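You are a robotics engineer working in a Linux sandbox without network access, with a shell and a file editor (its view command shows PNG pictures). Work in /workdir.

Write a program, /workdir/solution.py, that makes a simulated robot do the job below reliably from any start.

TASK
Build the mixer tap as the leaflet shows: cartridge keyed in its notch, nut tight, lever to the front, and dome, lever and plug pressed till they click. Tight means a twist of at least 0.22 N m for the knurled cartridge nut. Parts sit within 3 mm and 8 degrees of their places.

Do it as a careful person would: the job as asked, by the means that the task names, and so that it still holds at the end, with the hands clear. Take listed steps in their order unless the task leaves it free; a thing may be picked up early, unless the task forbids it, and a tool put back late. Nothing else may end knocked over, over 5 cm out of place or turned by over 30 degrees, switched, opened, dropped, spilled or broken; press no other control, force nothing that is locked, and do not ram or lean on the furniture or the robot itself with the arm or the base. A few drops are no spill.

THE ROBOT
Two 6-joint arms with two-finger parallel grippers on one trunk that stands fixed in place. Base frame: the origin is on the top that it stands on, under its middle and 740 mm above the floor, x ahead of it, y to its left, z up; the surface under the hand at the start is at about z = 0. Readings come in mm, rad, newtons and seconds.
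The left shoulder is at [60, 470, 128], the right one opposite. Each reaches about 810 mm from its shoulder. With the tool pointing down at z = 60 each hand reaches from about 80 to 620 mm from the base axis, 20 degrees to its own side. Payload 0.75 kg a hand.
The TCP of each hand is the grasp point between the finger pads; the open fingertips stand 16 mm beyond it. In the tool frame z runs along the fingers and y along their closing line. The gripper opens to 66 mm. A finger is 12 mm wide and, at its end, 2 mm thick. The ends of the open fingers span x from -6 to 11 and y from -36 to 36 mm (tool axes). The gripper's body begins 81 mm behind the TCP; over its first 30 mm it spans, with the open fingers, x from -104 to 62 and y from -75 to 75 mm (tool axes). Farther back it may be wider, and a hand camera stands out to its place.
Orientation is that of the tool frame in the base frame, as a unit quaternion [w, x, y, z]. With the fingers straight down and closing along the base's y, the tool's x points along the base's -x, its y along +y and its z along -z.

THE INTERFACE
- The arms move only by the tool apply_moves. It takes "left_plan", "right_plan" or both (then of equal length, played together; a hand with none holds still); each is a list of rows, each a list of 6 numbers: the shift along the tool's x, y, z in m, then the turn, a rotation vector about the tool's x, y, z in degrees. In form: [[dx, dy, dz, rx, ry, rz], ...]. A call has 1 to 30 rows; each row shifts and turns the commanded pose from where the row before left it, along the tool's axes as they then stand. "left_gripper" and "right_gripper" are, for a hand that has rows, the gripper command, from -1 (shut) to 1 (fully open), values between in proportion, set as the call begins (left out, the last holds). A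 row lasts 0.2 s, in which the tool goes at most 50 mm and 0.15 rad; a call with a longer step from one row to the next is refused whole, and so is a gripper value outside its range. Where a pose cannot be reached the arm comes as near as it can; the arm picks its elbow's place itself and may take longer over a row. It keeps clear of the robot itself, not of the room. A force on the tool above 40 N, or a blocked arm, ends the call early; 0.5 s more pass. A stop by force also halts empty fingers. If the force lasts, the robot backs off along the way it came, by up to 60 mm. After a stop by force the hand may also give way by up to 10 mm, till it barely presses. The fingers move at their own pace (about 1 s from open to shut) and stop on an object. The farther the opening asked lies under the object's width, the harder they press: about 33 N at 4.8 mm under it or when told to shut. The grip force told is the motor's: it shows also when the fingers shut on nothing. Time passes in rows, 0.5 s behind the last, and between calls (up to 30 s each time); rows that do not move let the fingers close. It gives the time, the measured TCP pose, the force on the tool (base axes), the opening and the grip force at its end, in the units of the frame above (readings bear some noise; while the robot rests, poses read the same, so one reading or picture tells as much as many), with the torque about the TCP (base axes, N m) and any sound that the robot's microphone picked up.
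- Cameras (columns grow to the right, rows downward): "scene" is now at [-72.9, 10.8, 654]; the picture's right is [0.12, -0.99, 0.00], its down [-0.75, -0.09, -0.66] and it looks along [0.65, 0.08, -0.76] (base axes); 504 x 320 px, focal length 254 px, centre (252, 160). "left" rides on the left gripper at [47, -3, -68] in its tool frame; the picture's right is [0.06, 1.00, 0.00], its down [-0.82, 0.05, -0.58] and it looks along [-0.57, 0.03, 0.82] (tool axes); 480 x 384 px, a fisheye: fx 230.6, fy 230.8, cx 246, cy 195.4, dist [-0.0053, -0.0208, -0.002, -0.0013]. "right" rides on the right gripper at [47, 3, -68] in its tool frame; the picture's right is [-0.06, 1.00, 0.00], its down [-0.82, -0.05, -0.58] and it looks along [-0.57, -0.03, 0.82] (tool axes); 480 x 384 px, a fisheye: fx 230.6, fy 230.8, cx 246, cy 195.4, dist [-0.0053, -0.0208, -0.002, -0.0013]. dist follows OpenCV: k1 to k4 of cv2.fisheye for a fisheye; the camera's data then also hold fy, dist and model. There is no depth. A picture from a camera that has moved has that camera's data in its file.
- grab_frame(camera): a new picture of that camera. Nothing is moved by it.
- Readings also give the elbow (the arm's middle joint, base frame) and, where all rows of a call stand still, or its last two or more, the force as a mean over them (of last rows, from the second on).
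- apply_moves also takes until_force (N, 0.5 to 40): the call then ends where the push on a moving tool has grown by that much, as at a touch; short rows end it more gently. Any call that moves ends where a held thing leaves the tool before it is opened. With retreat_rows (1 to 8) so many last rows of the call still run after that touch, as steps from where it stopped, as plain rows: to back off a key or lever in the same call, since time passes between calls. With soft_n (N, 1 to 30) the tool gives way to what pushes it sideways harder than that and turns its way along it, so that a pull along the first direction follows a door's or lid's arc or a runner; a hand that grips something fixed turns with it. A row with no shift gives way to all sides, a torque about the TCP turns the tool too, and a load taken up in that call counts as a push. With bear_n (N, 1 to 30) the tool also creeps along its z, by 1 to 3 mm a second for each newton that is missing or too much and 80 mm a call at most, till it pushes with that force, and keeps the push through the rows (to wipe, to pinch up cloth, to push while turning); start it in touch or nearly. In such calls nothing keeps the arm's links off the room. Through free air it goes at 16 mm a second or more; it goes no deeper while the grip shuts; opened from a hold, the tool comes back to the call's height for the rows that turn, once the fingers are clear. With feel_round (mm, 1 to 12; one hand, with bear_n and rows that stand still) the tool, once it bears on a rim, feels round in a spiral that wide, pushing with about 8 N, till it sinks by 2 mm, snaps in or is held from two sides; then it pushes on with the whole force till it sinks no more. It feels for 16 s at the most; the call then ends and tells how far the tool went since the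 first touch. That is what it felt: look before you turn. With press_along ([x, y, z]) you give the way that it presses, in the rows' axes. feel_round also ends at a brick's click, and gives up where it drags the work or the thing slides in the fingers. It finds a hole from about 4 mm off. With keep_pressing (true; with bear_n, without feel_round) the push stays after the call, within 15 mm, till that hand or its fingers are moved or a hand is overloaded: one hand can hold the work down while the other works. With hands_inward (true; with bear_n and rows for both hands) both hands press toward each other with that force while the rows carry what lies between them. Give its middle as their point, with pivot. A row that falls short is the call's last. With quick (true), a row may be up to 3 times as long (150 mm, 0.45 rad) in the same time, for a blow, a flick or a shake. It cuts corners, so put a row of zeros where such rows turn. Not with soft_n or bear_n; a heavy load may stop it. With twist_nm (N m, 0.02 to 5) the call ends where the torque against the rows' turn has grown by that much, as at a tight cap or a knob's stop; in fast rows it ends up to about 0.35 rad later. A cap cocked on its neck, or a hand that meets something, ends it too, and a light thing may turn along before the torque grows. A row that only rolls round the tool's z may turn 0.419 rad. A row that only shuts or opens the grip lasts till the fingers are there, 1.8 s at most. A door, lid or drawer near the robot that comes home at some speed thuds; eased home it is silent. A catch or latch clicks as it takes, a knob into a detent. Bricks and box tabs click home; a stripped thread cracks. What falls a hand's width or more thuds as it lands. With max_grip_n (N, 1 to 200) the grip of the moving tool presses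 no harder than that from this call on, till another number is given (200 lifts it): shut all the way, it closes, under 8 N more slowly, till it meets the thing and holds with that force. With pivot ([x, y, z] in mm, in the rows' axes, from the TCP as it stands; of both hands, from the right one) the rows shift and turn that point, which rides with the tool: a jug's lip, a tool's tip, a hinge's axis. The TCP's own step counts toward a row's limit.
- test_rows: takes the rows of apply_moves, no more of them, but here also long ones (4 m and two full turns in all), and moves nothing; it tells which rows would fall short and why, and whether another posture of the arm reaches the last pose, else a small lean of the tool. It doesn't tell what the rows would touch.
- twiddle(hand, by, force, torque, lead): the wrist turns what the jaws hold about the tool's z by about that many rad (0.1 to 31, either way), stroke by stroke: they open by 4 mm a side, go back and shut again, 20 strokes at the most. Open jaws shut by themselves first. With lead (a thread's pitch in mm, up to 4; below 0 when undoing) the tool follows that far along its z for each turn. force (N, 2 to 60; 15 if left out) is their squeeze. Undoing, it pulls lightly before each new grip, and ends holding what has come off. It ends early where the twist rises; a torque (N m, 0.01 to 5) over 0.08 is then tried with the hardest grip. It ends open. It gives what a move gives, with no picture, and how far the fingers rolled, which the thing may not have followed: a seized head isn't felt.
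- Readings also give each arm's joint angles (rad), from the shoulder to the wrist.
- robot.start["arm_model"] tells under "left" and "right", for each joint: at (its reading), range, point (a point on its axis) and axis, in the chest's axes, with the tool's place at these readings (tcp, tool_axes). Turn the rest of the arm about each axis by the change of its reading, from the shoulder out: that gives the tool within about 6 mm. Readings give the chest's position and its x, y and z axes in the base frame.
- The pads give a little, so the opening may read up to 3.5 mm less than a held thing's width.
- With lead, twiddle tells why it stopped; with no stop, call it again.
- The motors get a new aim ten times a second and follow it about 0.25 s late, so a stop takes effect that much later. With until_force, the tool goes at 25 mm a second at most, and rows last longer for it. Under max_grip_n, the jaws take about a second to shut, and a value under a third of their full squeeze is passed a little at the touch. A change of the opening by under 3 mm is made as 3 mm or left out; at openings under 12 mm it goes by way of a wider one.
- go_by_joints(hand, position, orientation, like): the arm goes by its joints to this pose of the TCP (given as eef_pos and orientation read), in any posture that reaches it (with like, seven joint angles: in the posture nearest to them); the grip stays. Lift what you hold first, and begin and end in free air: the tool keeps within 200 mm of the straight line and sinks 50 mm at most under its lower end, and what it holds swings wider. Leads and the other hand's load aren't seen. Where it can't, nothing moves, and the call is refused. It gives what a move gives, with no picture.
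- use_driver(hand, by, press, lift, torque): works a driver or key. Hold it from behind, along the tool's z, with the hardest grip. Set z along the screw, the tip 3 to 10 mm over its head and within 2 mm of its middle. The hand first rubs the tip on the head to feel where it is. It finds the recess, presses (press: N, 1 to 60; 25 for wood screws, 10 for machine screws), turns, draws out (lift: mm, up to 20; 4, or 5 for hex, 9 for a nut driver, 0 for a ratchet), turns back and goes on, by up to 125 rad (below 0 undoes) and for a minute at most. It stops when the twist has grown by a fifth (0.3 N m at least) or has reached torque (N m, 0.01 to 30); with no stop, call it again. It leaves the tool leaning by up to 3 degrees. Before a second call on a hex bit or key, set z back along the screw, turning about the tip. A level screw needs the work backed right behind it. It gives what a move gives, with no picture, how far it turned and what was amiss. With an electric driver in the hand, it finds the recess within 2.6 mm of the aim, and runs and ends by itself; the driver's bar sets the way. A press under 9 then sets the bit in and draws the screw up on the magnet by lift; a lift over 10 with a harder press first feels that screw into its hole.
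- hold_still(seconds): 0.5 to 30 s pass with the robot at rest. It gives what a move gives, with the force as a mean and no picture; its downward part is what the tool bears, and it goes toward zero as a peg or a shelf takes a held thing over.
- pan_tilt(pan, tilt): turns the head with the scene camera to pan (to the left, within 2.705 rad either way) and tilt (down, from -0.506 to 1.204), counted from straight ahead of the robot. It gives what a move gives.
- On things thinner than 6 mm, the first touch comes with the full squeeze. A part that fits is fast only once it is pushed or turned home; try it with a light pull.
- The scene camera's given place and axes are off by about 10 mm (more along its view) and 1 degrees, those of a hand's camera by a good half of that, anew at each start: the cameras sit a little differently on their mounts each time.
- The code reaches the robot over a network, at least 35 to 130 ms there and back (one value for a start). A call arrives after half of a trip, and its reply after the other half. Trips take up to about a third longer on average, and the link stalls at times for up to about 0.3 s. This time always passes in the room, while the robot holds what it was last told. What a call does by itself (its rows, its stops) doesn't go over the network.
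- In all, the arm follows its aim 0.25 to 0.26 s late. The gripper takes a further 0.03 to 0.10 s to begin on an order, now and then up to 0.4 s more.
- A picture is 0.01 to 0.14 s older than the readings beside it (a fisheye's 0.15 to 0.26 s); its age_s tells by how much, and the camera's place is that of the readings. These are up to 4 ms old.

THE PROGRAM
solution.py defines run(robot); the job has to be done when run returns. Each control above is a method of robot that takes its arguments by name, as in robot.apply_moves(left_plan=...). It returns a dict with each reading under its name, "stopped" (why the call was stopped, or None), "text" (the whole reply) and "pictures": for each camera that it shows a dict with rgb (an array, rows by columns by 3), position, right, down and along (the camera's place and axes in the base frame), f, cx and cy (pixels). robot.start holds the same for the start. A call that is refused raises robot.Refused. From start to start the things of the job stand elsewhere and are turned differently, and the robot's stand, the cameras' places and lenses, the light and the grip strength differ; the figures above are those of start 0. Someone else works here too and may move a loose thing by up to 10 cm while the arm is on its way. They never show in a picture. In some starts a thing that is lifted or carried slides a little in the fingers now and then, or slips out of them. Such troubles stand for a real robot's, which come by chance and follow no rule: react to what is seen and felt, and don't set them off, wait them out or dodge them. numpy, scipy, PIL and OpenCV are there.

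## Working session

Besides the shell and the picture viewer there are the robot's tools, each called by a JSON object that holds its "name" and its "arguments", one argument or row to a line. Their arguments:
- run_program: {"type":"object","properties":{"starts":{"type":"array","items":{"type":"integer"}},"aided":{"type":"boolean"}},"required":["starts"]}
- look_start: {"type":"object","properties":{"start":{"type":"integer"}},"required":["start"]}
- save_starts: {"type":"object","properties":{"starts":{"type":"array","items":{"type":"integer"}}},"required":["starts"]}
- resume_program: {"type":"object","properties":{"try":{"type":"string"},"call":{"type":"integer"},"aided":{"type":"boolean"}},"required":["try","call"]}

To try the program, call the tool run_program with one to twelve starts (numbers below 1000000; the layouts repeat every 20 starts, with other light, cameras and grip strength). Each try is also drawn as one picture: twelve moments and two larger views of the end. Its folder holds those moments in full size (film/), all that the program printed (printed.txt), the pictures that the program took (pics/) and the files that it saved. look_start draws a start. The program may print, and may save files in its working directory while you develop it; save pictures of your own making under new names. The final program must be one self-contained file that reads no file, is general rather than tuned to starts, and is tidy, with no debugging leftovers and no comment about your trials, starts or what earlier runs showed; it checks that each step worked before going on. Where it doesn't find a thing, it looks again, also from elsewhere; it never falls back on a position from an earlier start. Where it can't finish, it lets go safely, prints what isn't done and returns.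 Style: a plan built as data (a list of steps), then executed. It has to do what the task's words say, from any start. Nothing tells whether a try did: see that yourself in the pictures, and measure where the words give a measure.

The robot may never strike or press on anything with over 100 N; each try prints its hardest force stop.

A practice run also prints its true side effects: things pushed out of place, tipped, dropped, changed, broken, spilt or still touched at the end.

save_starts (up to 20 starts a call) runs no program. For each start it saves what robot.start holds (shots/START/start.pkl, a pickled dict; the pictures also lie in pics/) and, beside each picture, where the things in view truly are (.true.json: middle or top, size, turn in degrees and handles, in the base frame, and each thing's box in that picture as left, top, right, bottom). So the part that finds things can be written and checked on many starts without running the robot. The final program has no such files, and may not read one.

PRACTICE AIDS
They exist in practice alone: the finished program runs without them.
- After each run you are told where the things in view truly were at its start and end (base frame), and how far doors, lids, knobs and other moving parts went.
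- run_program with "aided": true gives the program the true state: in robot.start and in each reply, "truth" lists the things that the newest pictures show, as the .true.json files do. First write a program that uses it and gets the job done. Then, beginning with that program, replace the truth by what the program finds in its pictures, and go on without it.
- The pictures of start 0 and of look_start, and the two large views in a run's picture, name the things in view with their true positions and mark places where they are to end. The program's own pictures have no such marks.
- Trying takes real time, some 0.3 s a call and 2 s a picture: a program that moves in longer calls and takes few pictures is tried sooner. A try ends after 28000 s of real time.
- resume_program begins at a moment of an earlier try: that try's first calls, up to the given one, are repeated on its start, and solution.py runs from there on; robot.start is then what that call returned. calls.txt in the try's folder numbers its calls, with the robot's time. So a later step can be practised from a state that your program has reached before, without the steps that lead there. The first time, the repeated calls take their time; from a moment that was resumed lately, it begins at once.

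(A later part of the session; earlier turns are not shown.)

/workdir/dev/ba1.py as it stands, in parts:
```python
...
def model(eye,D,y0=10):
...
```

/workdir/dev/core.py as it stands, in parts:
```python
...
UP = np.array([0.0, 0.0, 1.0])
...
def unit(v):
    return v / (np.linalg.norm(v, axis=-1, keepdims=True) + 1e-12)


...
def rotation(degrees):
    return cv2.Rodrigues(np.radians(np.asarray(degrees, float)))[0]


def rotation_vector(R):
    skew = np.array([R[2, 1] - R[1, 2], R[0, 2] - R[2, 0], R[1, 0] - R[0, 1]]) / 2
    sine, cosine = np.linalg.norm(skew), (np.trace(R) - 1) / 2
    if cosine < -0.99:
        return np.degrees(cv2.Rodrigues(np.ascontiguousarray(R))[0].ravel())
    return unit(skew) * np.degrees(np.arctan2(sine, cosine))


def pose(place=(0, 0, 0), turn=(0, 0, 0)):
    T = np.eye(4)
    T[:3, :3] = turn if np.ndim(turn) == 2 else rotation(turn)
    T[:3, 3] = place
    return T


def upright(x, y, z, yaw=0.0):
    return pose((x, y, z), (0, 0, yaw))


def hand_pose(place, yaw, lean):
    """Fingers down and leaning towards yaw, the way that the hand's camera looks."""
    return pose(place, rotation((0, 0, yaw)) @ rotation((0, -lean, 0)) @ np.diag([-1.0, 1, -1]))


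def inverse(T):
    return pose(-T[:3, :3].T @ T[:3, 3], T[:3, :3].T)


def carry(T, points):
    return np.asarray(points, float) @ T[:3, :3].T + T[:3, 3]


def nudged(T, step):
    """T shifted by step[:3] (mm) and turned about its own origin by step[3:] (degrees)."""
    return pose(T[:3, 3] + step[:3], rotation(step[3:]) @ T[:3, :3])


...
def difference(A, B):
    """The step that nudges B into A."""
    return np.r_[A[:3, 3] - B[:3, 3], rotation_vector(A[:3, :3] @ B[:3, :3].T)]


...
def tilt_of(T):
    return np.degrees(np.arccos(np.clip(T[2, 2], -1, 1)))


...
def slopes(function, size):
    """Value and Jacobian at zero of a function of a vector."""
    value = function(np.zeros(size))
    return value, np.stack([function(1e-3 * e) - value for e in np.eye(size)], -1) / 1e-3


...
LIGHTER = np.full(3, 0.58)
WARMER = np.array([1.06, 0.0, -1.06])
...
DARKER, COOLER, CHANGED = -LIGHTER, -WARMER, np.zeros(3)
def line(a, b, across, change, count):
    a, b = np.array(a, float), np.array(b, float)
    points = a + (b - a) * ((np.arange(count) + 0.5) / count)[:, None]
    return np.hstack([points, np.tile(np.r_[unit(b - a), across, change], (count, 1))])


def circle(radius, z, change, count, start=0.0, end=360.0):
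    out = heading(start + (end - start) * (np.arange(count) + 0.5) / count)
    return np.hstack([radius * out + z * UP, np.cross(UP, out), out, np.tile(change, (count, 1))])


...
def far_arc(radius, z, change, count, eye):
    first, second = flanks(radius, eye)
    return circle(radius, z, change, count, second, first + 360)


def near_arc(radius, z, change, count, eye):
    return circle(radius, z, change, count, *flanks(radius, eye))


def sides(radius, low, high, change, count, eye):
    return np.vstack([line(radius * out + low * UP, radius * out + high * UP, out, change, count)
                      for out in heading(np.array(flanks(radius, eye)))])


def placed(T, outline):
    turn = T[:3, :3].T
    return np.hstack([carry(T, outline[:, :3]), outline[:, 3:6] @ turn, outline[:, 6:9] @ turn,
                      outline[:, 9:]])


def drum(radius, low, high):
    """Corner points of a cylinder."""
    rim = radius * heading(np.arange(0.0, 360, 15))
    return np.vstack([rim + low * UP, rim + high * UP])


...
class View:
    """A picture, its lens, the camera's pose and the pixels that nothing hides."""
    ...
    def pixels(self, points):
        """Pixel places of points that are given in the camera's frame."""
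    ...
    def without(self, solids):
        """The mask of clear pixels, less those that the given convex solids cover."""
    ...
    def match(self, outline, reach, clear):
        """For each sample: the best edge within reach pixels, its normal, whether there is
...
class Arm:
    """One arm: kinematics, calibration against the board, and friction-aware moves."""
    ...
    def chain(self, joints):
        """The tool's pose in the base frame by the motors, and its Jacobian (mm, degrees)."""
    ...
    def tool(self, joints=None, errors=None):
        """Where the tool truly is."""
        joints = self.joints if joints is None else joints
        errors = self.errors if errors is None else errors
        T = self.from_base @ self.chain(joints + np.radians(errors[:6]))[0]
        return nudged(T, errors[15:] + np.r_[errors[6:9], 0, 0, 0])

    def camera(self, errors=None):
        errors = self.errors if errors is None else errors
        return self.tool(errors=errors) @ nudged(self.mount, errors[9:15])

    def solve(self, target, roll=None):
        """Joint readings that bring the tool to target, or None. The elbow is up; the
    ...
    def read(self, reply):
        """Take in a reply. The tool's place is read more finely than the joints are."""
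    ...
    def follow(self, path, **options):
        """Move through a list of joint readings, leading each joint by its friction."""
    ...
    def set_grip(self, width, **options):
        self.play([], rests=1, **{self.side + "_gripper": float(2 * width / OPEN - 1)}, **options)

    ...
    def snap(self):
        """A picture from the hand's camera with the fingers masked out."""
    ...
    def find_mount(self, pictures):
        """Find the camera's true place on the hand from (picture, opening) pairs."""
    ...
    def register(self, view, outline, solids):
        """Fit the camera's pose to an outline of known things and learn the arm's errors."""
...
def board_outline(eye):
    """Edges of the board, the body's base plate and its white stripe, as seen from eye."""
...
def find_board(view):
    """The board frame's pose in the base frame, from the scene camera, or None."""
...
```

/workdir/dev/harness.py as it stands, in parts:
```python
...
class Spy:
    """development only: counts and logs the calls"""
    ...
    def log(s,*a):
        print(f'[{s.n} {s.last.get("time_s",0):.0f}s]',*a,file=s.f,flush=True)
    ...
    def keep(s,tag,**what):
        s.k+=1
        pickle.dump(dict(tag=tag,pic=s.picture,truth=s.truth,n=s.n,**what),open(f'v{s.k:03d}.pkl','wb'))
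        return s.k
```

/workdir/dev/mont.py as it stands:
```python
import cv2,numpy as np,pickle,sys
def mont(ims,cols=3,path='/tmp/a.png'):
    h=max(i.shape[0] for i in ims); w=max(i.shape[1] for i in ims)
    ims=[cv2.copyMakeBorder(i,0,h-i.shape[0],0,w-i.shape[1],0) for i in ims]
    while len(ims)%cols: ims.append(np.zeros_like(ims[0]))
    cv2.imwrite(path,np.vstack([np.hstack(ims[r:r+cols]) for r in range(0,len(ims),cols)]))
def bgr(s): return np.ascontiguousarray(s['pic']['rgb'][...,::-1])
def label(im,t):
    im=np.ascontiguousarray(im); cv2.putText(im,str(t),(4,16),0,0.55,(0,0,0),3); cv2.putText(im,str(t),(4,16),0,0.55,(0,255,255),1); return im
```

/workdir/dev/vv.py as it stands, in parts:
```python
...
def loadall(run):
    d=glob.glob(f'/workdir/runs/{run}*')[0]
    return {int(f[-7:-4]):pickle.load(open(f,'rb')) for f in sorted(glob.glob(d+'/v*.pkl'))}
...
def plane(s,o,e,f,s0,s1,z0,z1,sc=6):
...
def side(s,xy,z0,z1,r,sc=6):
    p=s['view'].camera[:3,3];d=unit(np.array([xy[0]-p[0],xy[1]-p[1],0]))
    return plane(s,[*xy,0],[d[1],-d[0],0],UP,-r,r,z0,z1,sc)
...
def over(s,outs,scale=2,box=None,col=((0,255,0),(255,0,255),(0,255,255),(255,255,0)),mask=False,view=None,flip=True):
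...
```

View /tmp/a.png

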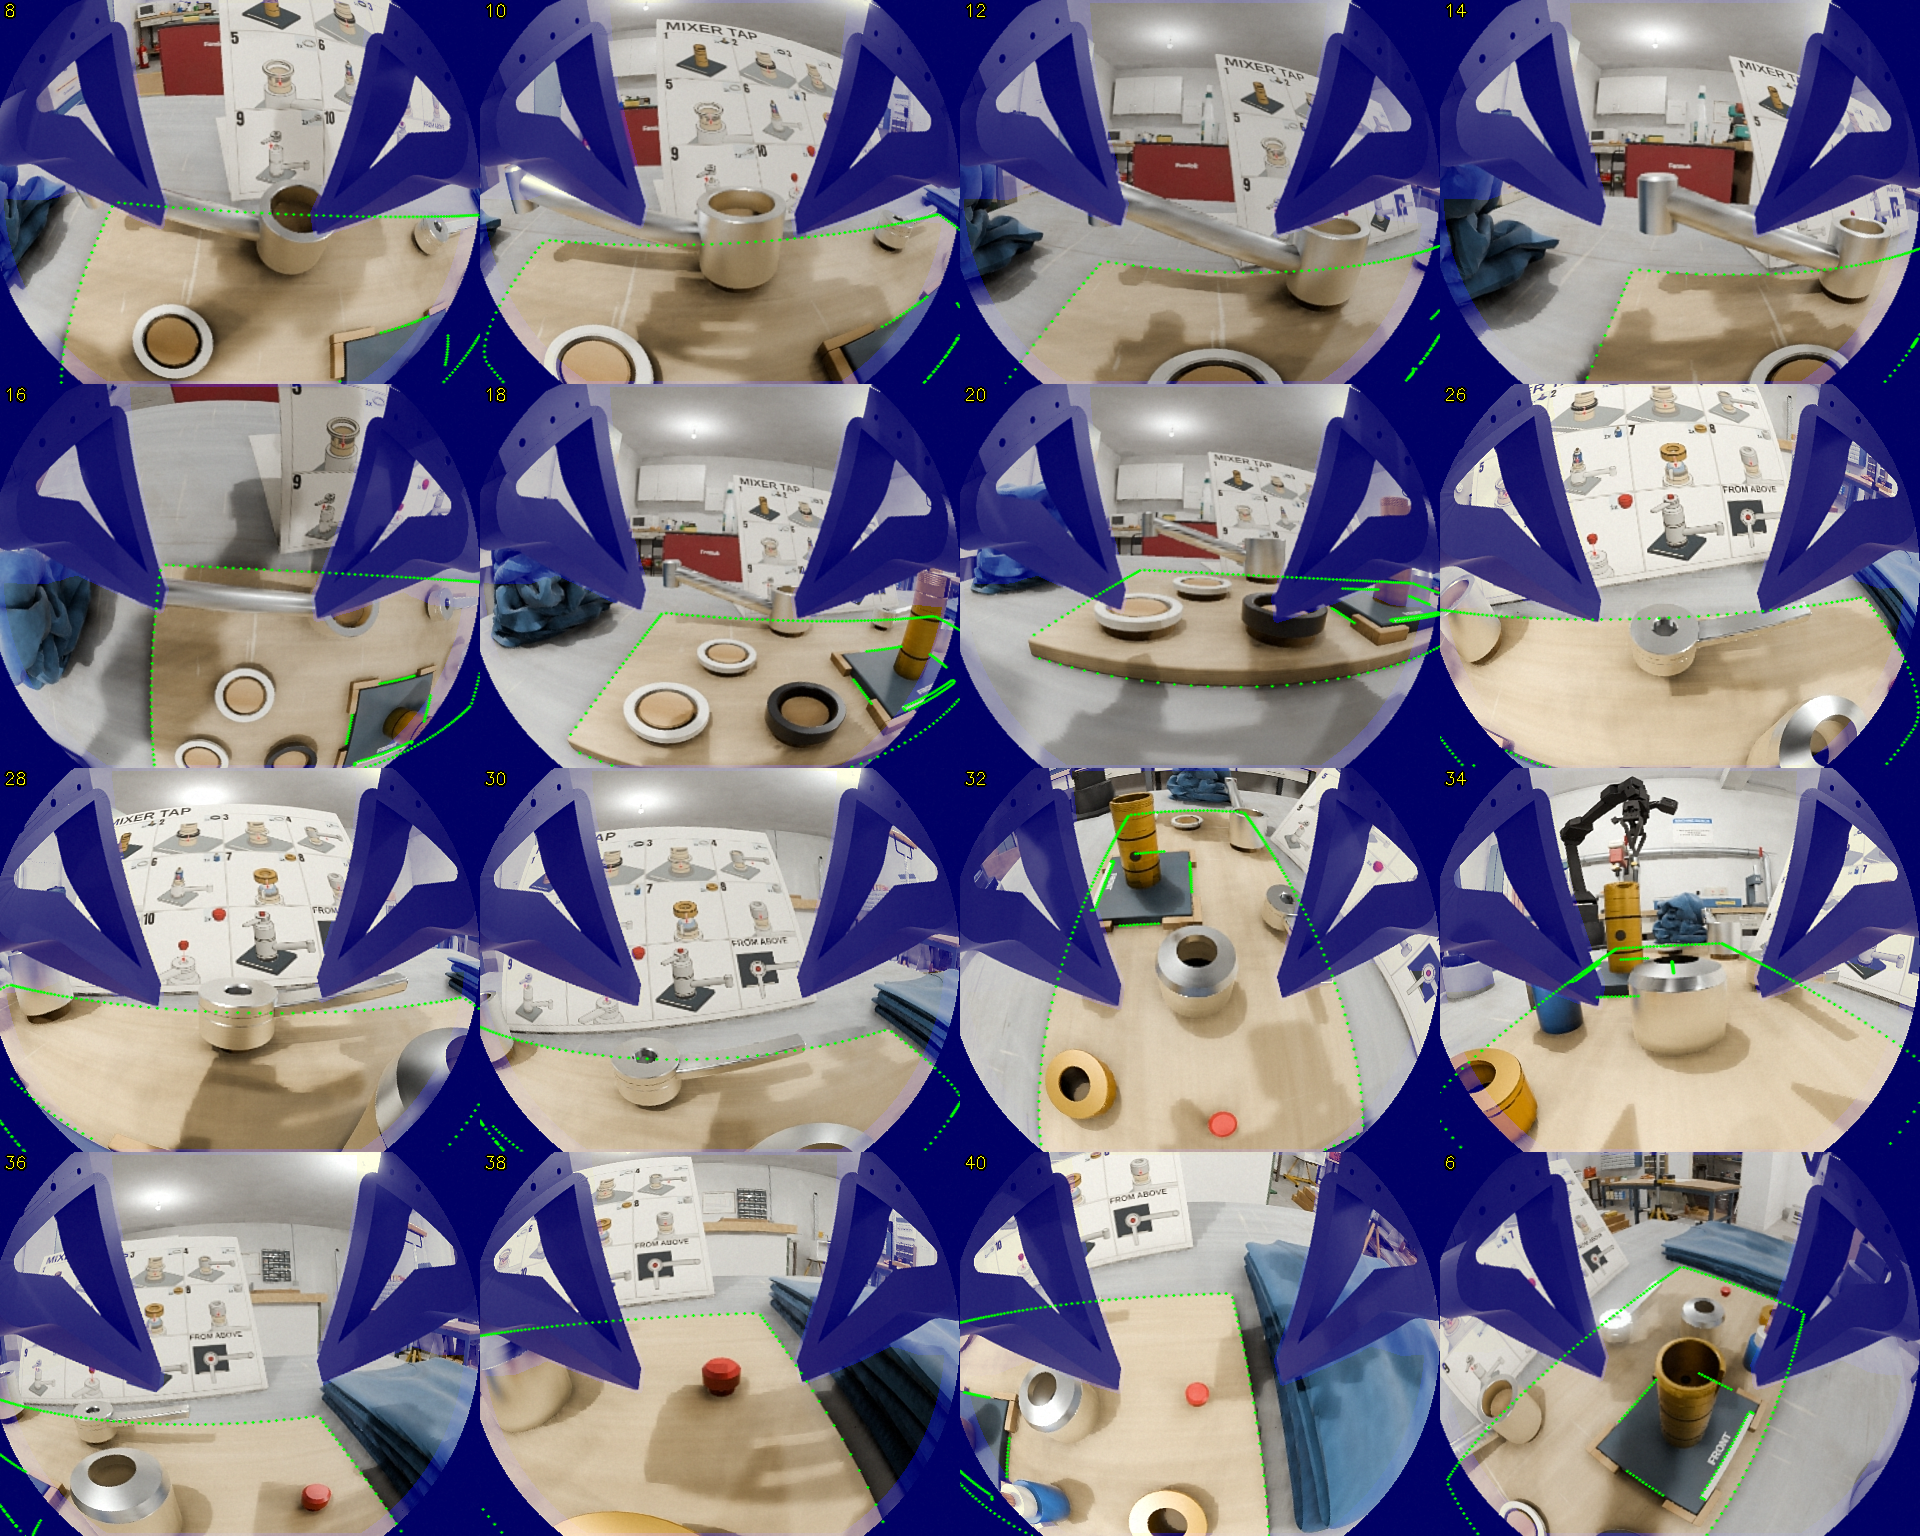

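```bash
cd /workdir/dev; python3 - <<'E'
from vv import *
S=loadall('007')
a=plane(S[12],[145,0,0],[0,-1,0],UP,-290,-70,0,120,5)
b=plane(S[14],[145,0,0],[0,-1,0],UP,-290,-200,50,120,8)
c=side(S[10],(145,106),0,100,40,7)
cv2.imwrite('/tmp/a.png',np.vstack([np.pad(a,((0,0),(0,200),(0,0))),np.hstack([np.pad(b,((0,140),(0,20),(0,0))),c])]))
a=plane(S[28],[145,0,0],[0,-1,0],UP,35,170,0,70,8)
b=plane(S[26],[0,0,50],[0,-1,0],[1,0,0],35,170,115,175,8)
c=side(S[34],(55,-135),0,70,34,8);d=side(S[38],(66,-244),5,35,16,16)
mont([a,b,np.hstack([c,np.pad(d,((0,80),(0,0),(0,0)))])],1,'/tmp/b.png')
E
```

```text
(no output)
```

View /tmp/a.png

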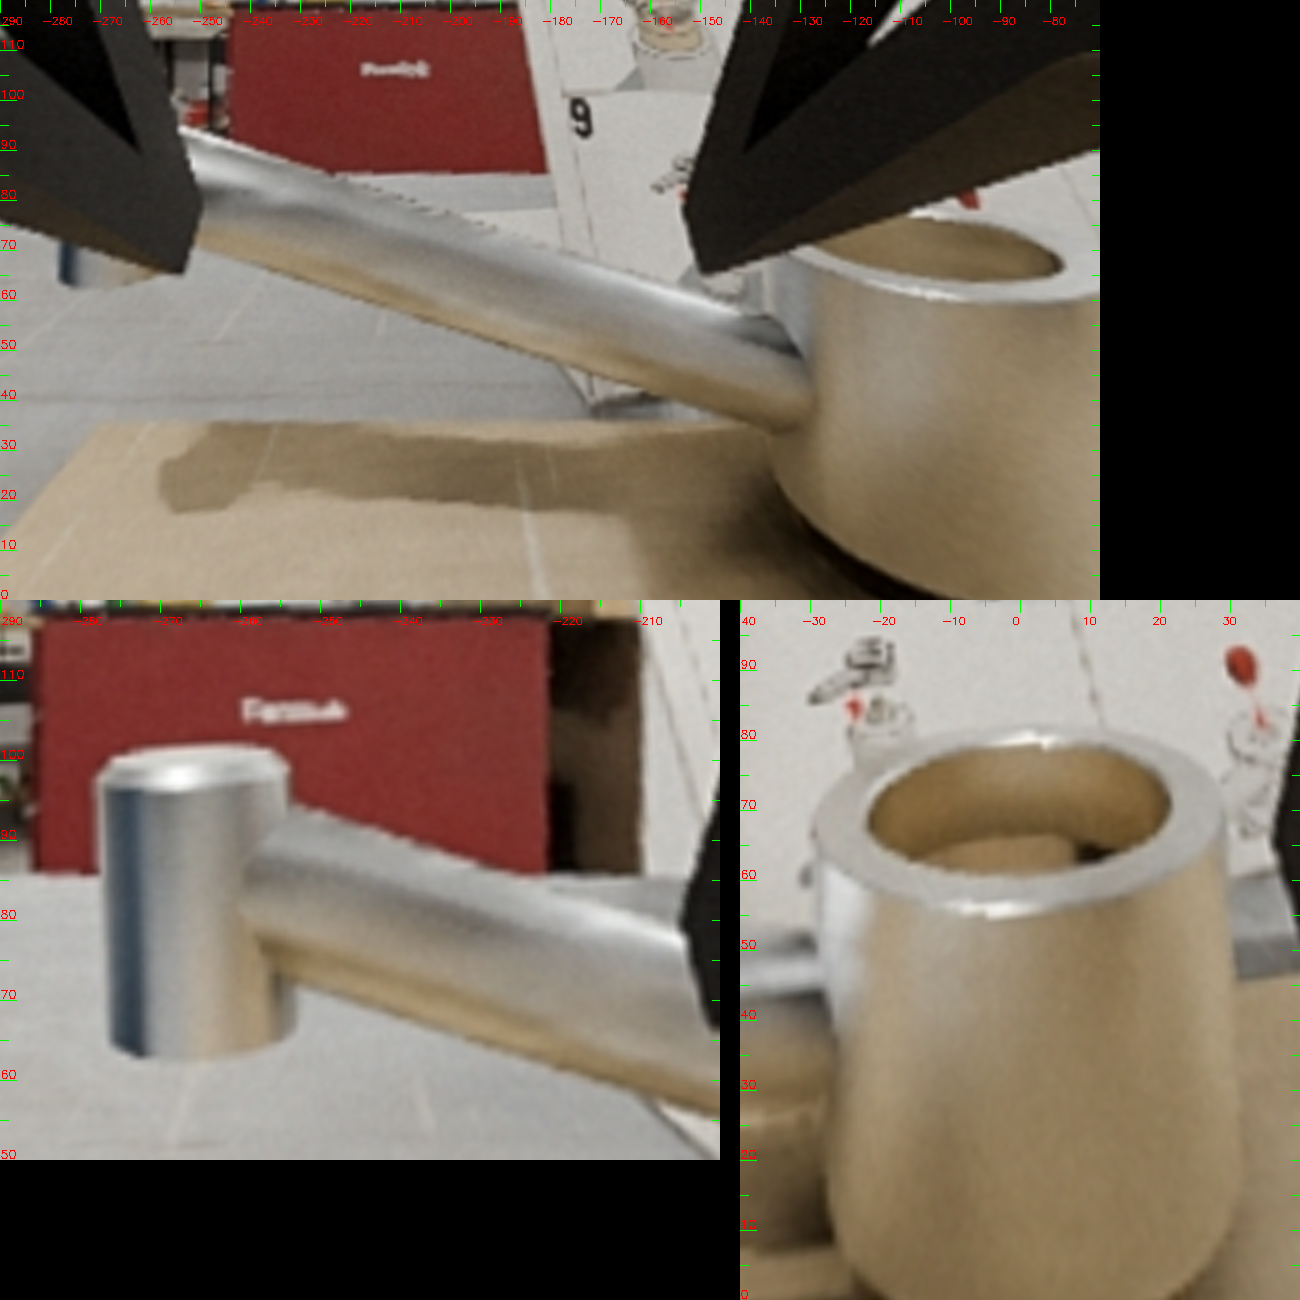

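View /tmp/b.png

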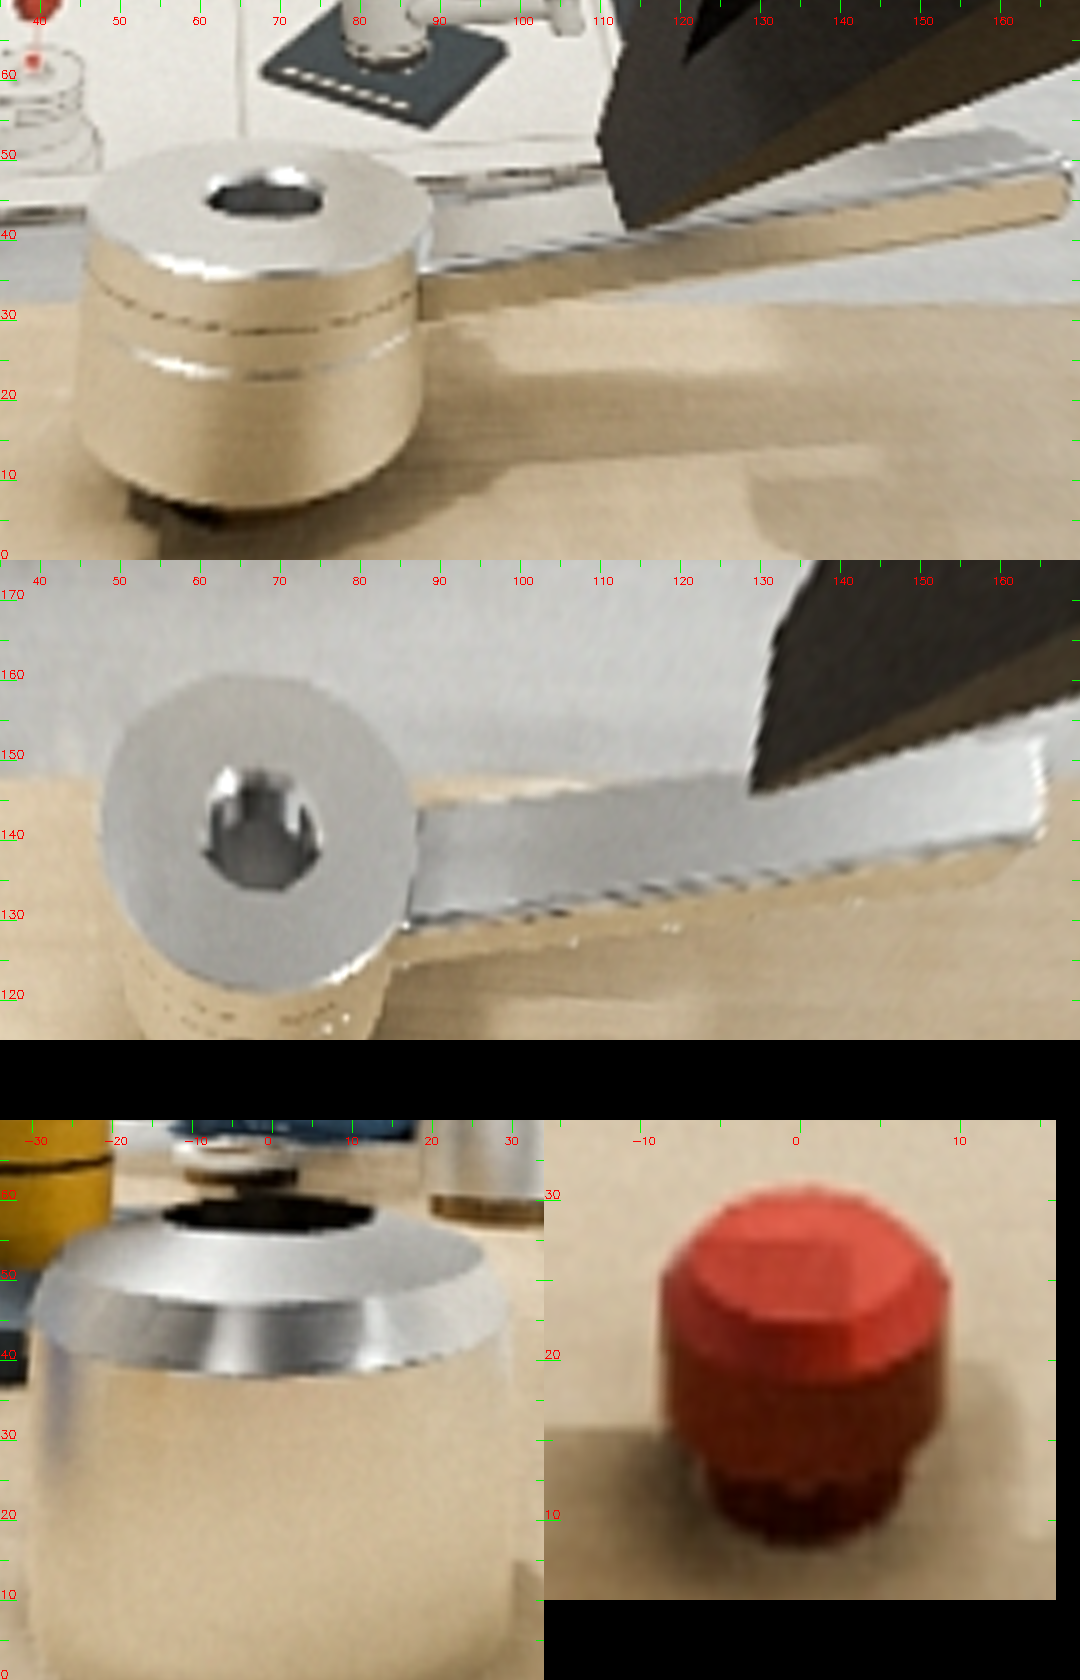

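```bash
cd /workdir/dev; cat > mv.py <<'E'
from vv import *
def multifit(views,model,dims,T,spread=(3,3,2,2,2,5),reaches=(4,3,2,2,1.5,1.5),free=None,solids=()):
    keys=[k for k in dims if free is None or k in free]
    x=np.zeros(6+len(keys));P=1/np.r_[spread,[1.5]*len(keys)]**2
    def out(v,x):
        Tx=nudged(T,x[:6]);d=dict(dims);d.update({k:dims[k]+x[6+i] for i,k in enumerate(keys)})
        return placed(inverse(v.camera)@Tx,model(carry(inverse(Tx),v.camera[:3,3]),**d))
    for reach in reaches:
        M=[v.match(out(v,x),reach,v.without(solids)) for v in views]
        f=lambda s:np.concatenate([((v.pixels(out(v,x+s)[:,:3])-m[0])*m[1]).sum(1) for v,m in zip(views,M)])
        found=np.concatenate([m[2] for m in M]);r,J=slopes(f,len(x))
        for _ in range(4):
            w=found/(1+(3*r/reach)**2);H=J.T@(J*w[:,None])+np.diag(P);s=-np.linalg.solve(H,J.T@(w*r)+P*x);x=x+s;r=r+J@s
    Tx=nudged(T,x[:6]);d=dict(dims);d.update({k:dims[k]+x[6+i] for i,k in enumerate(keys)})
    print('pose',Tx[:3,3],rotation_vector(Tx[:3,:3]),'tilt',round(tilt_of(Tx),1),{k:round(float(v),2) for k,v in d.items()},'hits',int((found*np.exp(-r*r)).sum()),'of',sum(m[3].sum() for m in M))
    return Tx,d,[placed(v.camera,out(v,x)) for v in views]
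def showfit(SS,T,outs,z,r,cols=4,path='/tmp/a.png'):
    ims=[]
    for s,o in zip(SS,outs):
        v=s['view'];d=np.linalg.norm(T[:3,3]+UP*z-v.camera[:3,3]);px=int(r*230/d)
        im=over(s,[o],max(1,int(200/px)),box=(T[:3,3]+UP*z,px));ims.append(im)
    mont(ims,cols,path)
E
python3 - <<'E'
from mv import *
S=loadall('007')
def dome(eye,r0,z0,r1,z1,r2,z2,rb): return np.vstack([near_arc(r0,z0,WARMER,30,eye),near_arc(r1,z1,CHANGED,20,eye),far_arc(r1,z1,WARMER,20,eye),circle(r2,z2,LIGHTER,30),near_arc(rb,0,CHANGED,20,eye)])
ks=[22,31,32,33,34,36,40,21]
T,d,o=multifit([S[k]['view'] for k in ks],dome,dict(r0=28,z0=33,r1=25,z1=41,r2=13.5,z2=46,rb=28),upright(55,-135,12),(2,2,.01,.01,.01,.01))
showfit([S[k] for k in ks],T,o,25,45)
def lever(eye,r,h,ri,w,z0,z1,L,t):
    return np.vstack([circle(r,h,WARMER,40),circle(ri,h,LIGHTER,16),near_arc(21,0,CHANGED,16,eye)]+[line([24,s*w,z0+(z1-z0)*0],[L-2,s*w,z1],[0,s,0],WARMER,16) for s in(1,-1)]+[line([L,-5,z1],[L,5,z1],[1,0,0],WARMER,5),line([24,-w,z0-t],[L-2,-w,z1-t],[0,-1,0],CHANGED,12)])
ks=[22,25,26,27,28,29,30,36]
T,d,o=multifit([S[k]['view'] for k in ks],lever,dict(r=20.5,h=28,ri=7,w=7,z0=23,z1=39,L=96,t=5),pose((145,-66,16.5),rotation((0,0,-90))@rotation((0,4,0))),(2,2,2,2,2,3))
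showfit([S[k] for k in ks],T@pose((37,0,0)),o,25,70,4,'/tmp/b.png')
E
```

```text
pose [  54.79 -135.26   12.  ] [-0. -0.  0.] tilt 0.0 {'r0': 29.23, 'z0': 36.09, 'r1': 26.15, 'z1': 42.41, 'r2': 13.29, 'z2': 46.5, 'rb': 28.67} hits 581 of 919
pose [144.39 -65.23  18.4 ] [  3.15   3.42 -89.01] tilt 4.2 {'r': 20.83, 'h': 27.03, 'ri': 7.08, 'w': 7.82, 'z0': 23.48, 'z1': 39.59, 'L': 94.91, 't': 5.95} hits 402 of 933
```

View /tmp/a.png

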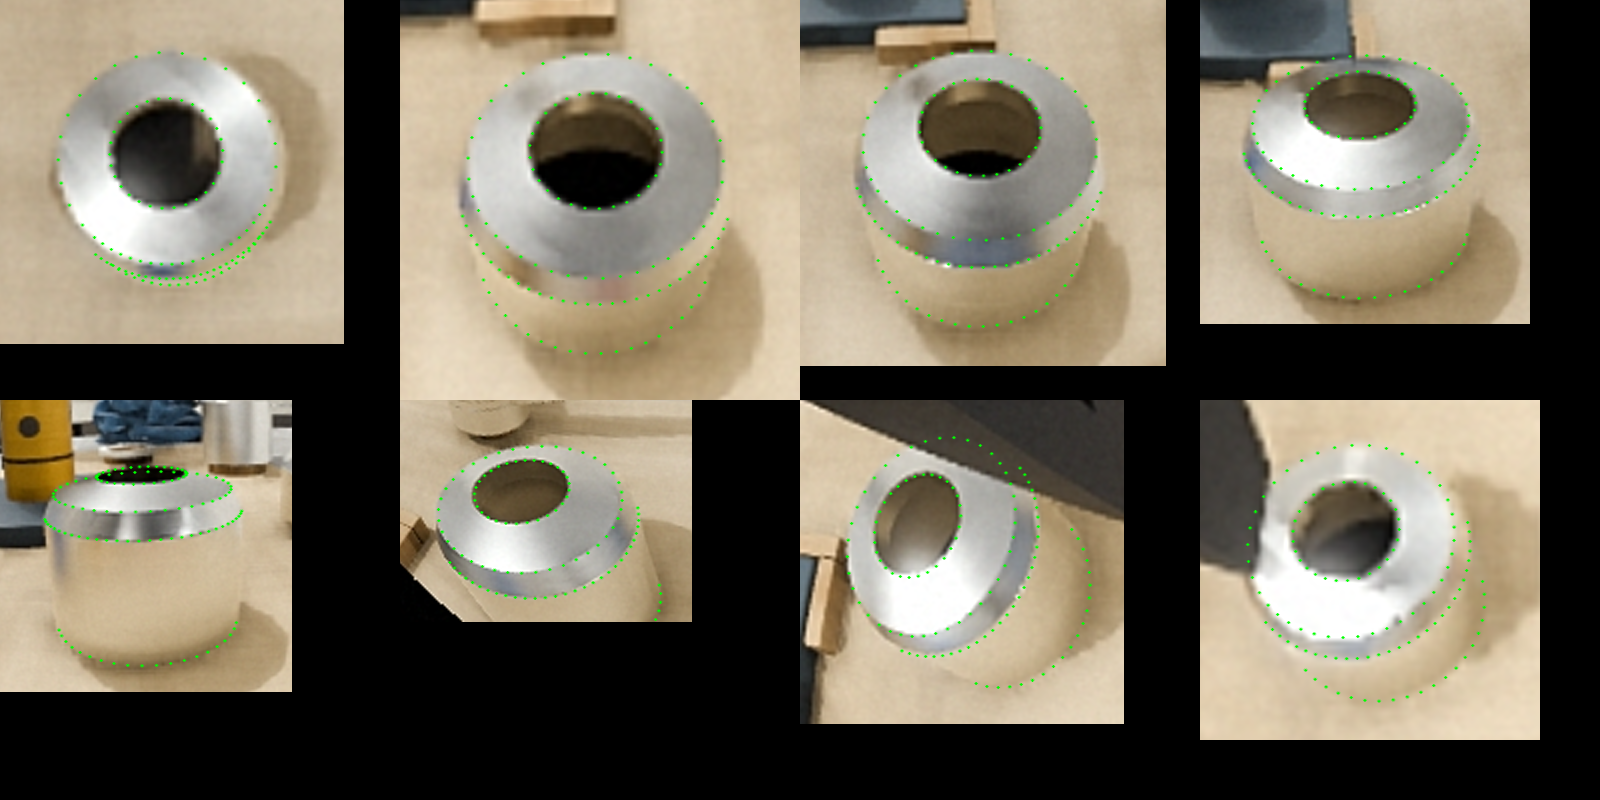

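View /tmp/b.png

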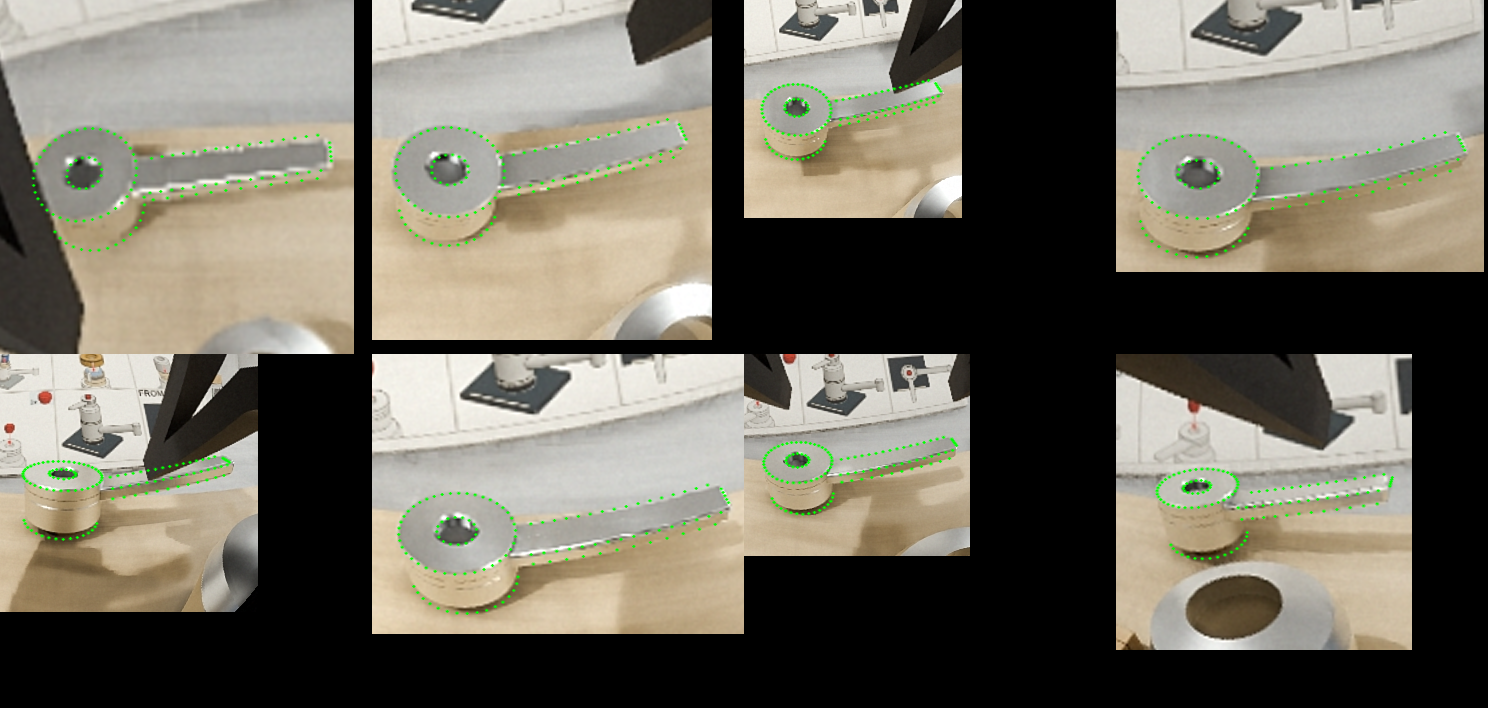

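```bash
cd /workdir/dev; python3 - <<'E'
from mv import *
S=loadall('007')
def rod(a,b,r,change,n,eye):
    a,b=np.array(a,float),np.array(b,float);along=unit(b-a);to=eye-a;to=to-along*(to@along);D=np.linalg.norm(to);to/=D;c=min(r/D,1);sd=np.cross(along,to)
    return np.vstack([line(a+r*o,b+r*o,o,change,n) for o in (c*to+s*np.sqrt(1-c*c)*sd for s in(1,-1))])
def spout(eye,r,h,ri,rt,za,zb,L,rn,n0,n1):
    N=upright(L,0,0);e=eye-[L,0,0]
    return np.vstack([circle(r,h,WARMER,40),circle(ri,h,COOLER,30),near_arc(r,0,CHANGED,20,eye),sides(r,3,h-3,CHANGED,8,eye),rod([34,0,za],[140,0,zb],rt,CHANGED,20,eye),
       placed(N,np.vstack([sides(rn,n0+2,n1-3,CHANGED,8,e),far_arc(rn-1,n1,CHANGED,10,e),near_arc(rn,n0,CHANGED,10,e)]))])
ks=[4,7,8,9,10,11,12,13,14,15,16,18]
T,d,o=multifit([S[k]['view'] for k in ks],spout,dict(r=28,h=55,ri=22,rt=10,za=33,zb=70,L=158,rn=12,n0=57,n1=91),pose((145,106,15.5),rotation((0,0,90))@rotation((0,3,0))),(2,2,1,2,1,3))
showfit([S[k] for k in ks],T@pose((70,0,0)),o,50,110)
def plug(eye,r,z0,z1,rt,rs):
    return np.vstack([near_arc(r,z0,-REDDER,12,eye),near_arc(r,z1,DARKER,12,eye),far_arc(r,z1,-REDDER,12,eye),sides(r,z0,z1,-REDDER,3,eye),near_arc(rs,0,LIGHTER,10,eye),near_arc(rt,14,DARKER,10,eye)])
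ks=[38,36,40,32]
T,d,o=multifit([S[k]['view'] for k in ks],plug,dict(r=9,z0=6,z1=12,rt=7,rs=6.2),upright(66,-244,12),(2,2,.01,.01,.01,.01))
I=[over(S[k],[x],8,box=(T[:3,3]+UP*7,28)) for k,x in zip(ks,o)]
def ring(eye,r,ri,h): return np.vstack([far_arc(r,h,DARKER,24,eye),near_arc(r,0,DARKER,20,eye),near_arc(r,h,DARKER,20,eye),circle(ri,h,LIGHTER,40)])
ks=[3,4,7,8,16,17,18,19,20]
T,d,o=multifit([S[k]['view'] for k in ks],ring,dict(r=27.5,ri=22,h=6),upright(55,190,20),(2,2,.01,.01,.01,.01))
I+=[over(S[k],[x],4,box=(T[:3,3]+UP*7,56)) for k,x in zip(ks,o) if k in(8,18)]
def ring(eye,r,ri,h): return np.vstack([far_arc(r,h,LIGHTER,24,eye),near_arc(r,0,LIGHTER,20,eye),near_arc(r,h,DARKER,20,eye),circle(ri,h,CHANGED,40)])
ks=[3,4,17,18,19,20]
T,d,o=multifit([S[k]['view'] for k in ks],ring,dict(r=27.5,ri=22,h=12),upright(-30,135,20),(2,2,.01,.01,.01,.01))
I+=[over(S[k],[x],4,box=(T[:3,3]+UP*7,56)) for k,x in zip(ks,o) if k in(18,20)]
mont(I,4,'/tmp/b.png')
E
```

```text
pose [145.28 103.75  17.07] [-2.79  1.64 90.01] tilt 2.9 {'r': 28.61, 'h': 54.81, 'ri': 21.27, 'rt': 10.26, 'za': 30.64, 'zb': 71.15, 'L': 158.36, 'rn': 11.72, 'n0': 58.09, 'n1': 91.11} hits 900 of 1743
pose [  66.04 -244.61   12.  ] [-0. -0. -0.] tilt 0.0 {'r': 8.9, 'z0': 6.5, 'z1': 12.77, 'rt': 6.59, 'rs': 6.17} hits 142 of 248
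pose [ 54.62 190.58  20.  ] [ 0. -0.  0.] tilt 0.0 {'r': 28.76, 'ri': 21.34, 'h': 5.88} hits 741 of 936
pose [-30.02 135.89  20.  ] [-0.  0. -0.] tilt 0.0 {'r': 28.36, 'ri': 22.17, 'h': 11.93} hits 392 of 572
```

View /tmp/a.png

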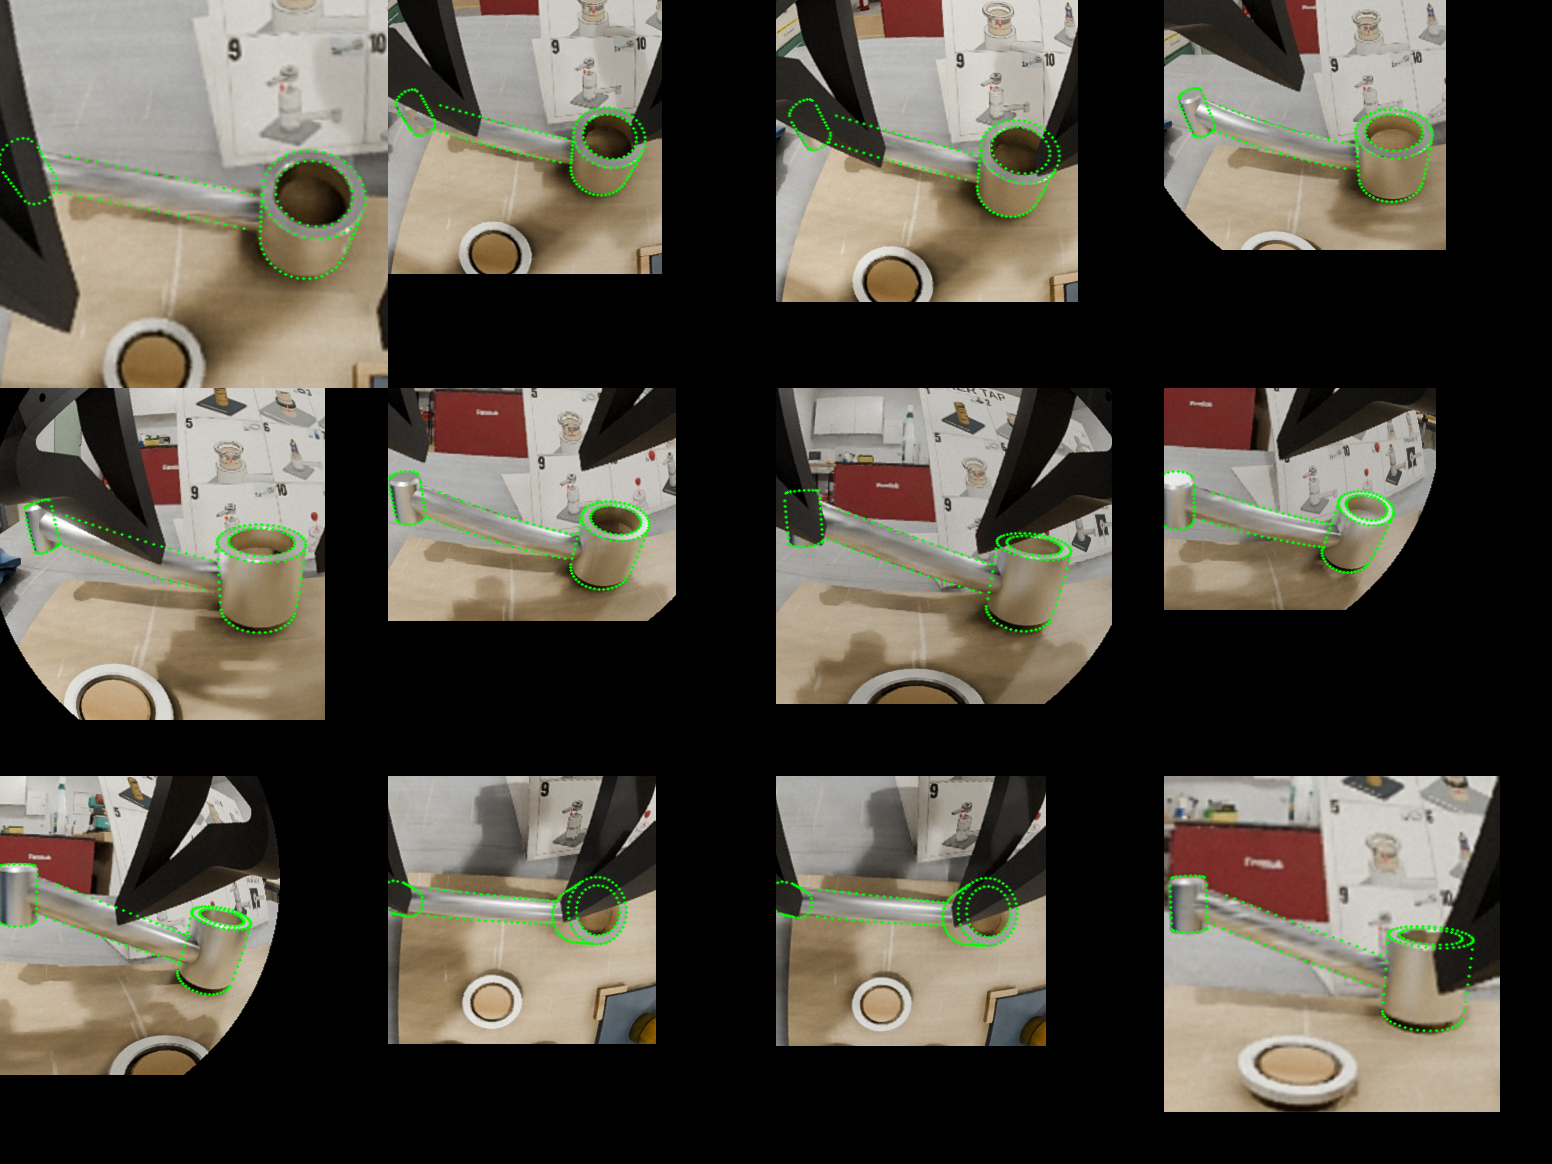

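View /tmp/b.png

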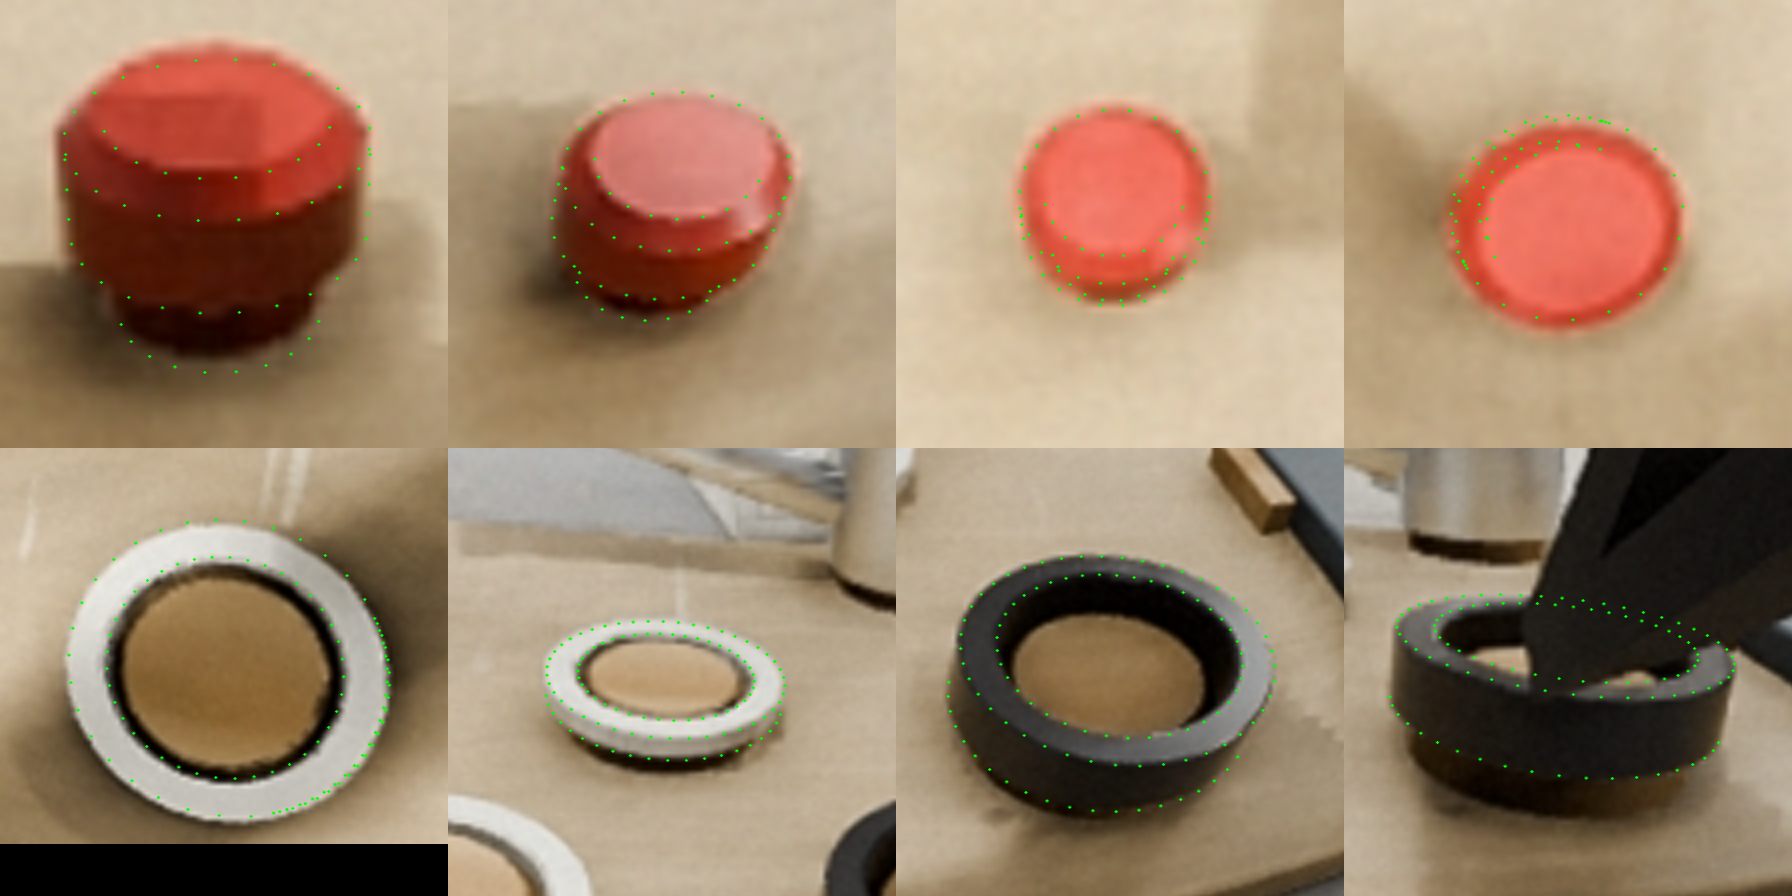

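```bash
cd /workdir; cat > solution.py <<'E'
import sys; sys.path.insert(0,'/workdir/dev')
from core import *
from harness import *
def run(robot):
    robot=Spy(robot)
    B=find_board(View(robot.start['pictures']['scene']))
    A={}
    def look(a,tag,reg=True):
        v=a.snap(); e=v.camera.copy(); ok=reg and a.register(v,board_outline(v.camera[:3,3]),[drum(22,24,125)])
        k=robot.keep(tag,view=v,side=a.side,tool=a.tool(),width=a.width,other=A['left'].tool())
    def transit(a,T):
        q=a.solve(T,0)
        if q is None: robot.log('unreachable',T[:3,3]); return False
        a.follow([q]); robot.log('transit',T[:3,3],difference(T,a.tool())); return True
    for h in('left','right'):
        a=A[h]=Arm(robot,h);a.from_base=inverse(B);a.find_mount([(robot.start['pictures'][h],66)]); look(a,'start')
    L,R=A['left'],A['right']
    transit(L,hand_pose((-20,200,240),0,0)); look(L,'home');transit(R,hand_pose((-20,-200,240),0,0));look(R,'home')
    transit(L,hand_pose((-20,110,200),0,0))
    transit(R,hand_pose((-20,-80,250),90,50));look(R,'side',False)
    transit(L,hand_pose((-20,110,200),-90,0));look(R,'back',False)
    transit(L,hand_pose((-20,110,200),90,0));look(R,'front',False)
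    L.set_grip(20);look(R,'front',False)
    # resync test
    for k in range(3):
        T=L.chain(L.command)[0]
        q=cv2.Rodrigues(T[:3,:3])[0].ravel();an=np.linalg.norm(q)
        r=robot.go_by_joints(hand='left',position=T[:3,3].tolist(),orientation=[float(np.cos(an/2)),*map(float,np.sin(an/2)*q/an)],like=L.reply['left_joint angles'])
        t=L.tool();L.read(r);robot.log('gbj',difference(L.tool(),t),(L.command-L.joints)*1e3)
        transit(L,hand_pose((-20,150+30*k,220),-40*k,10))
E
```

```text
(no output)
```

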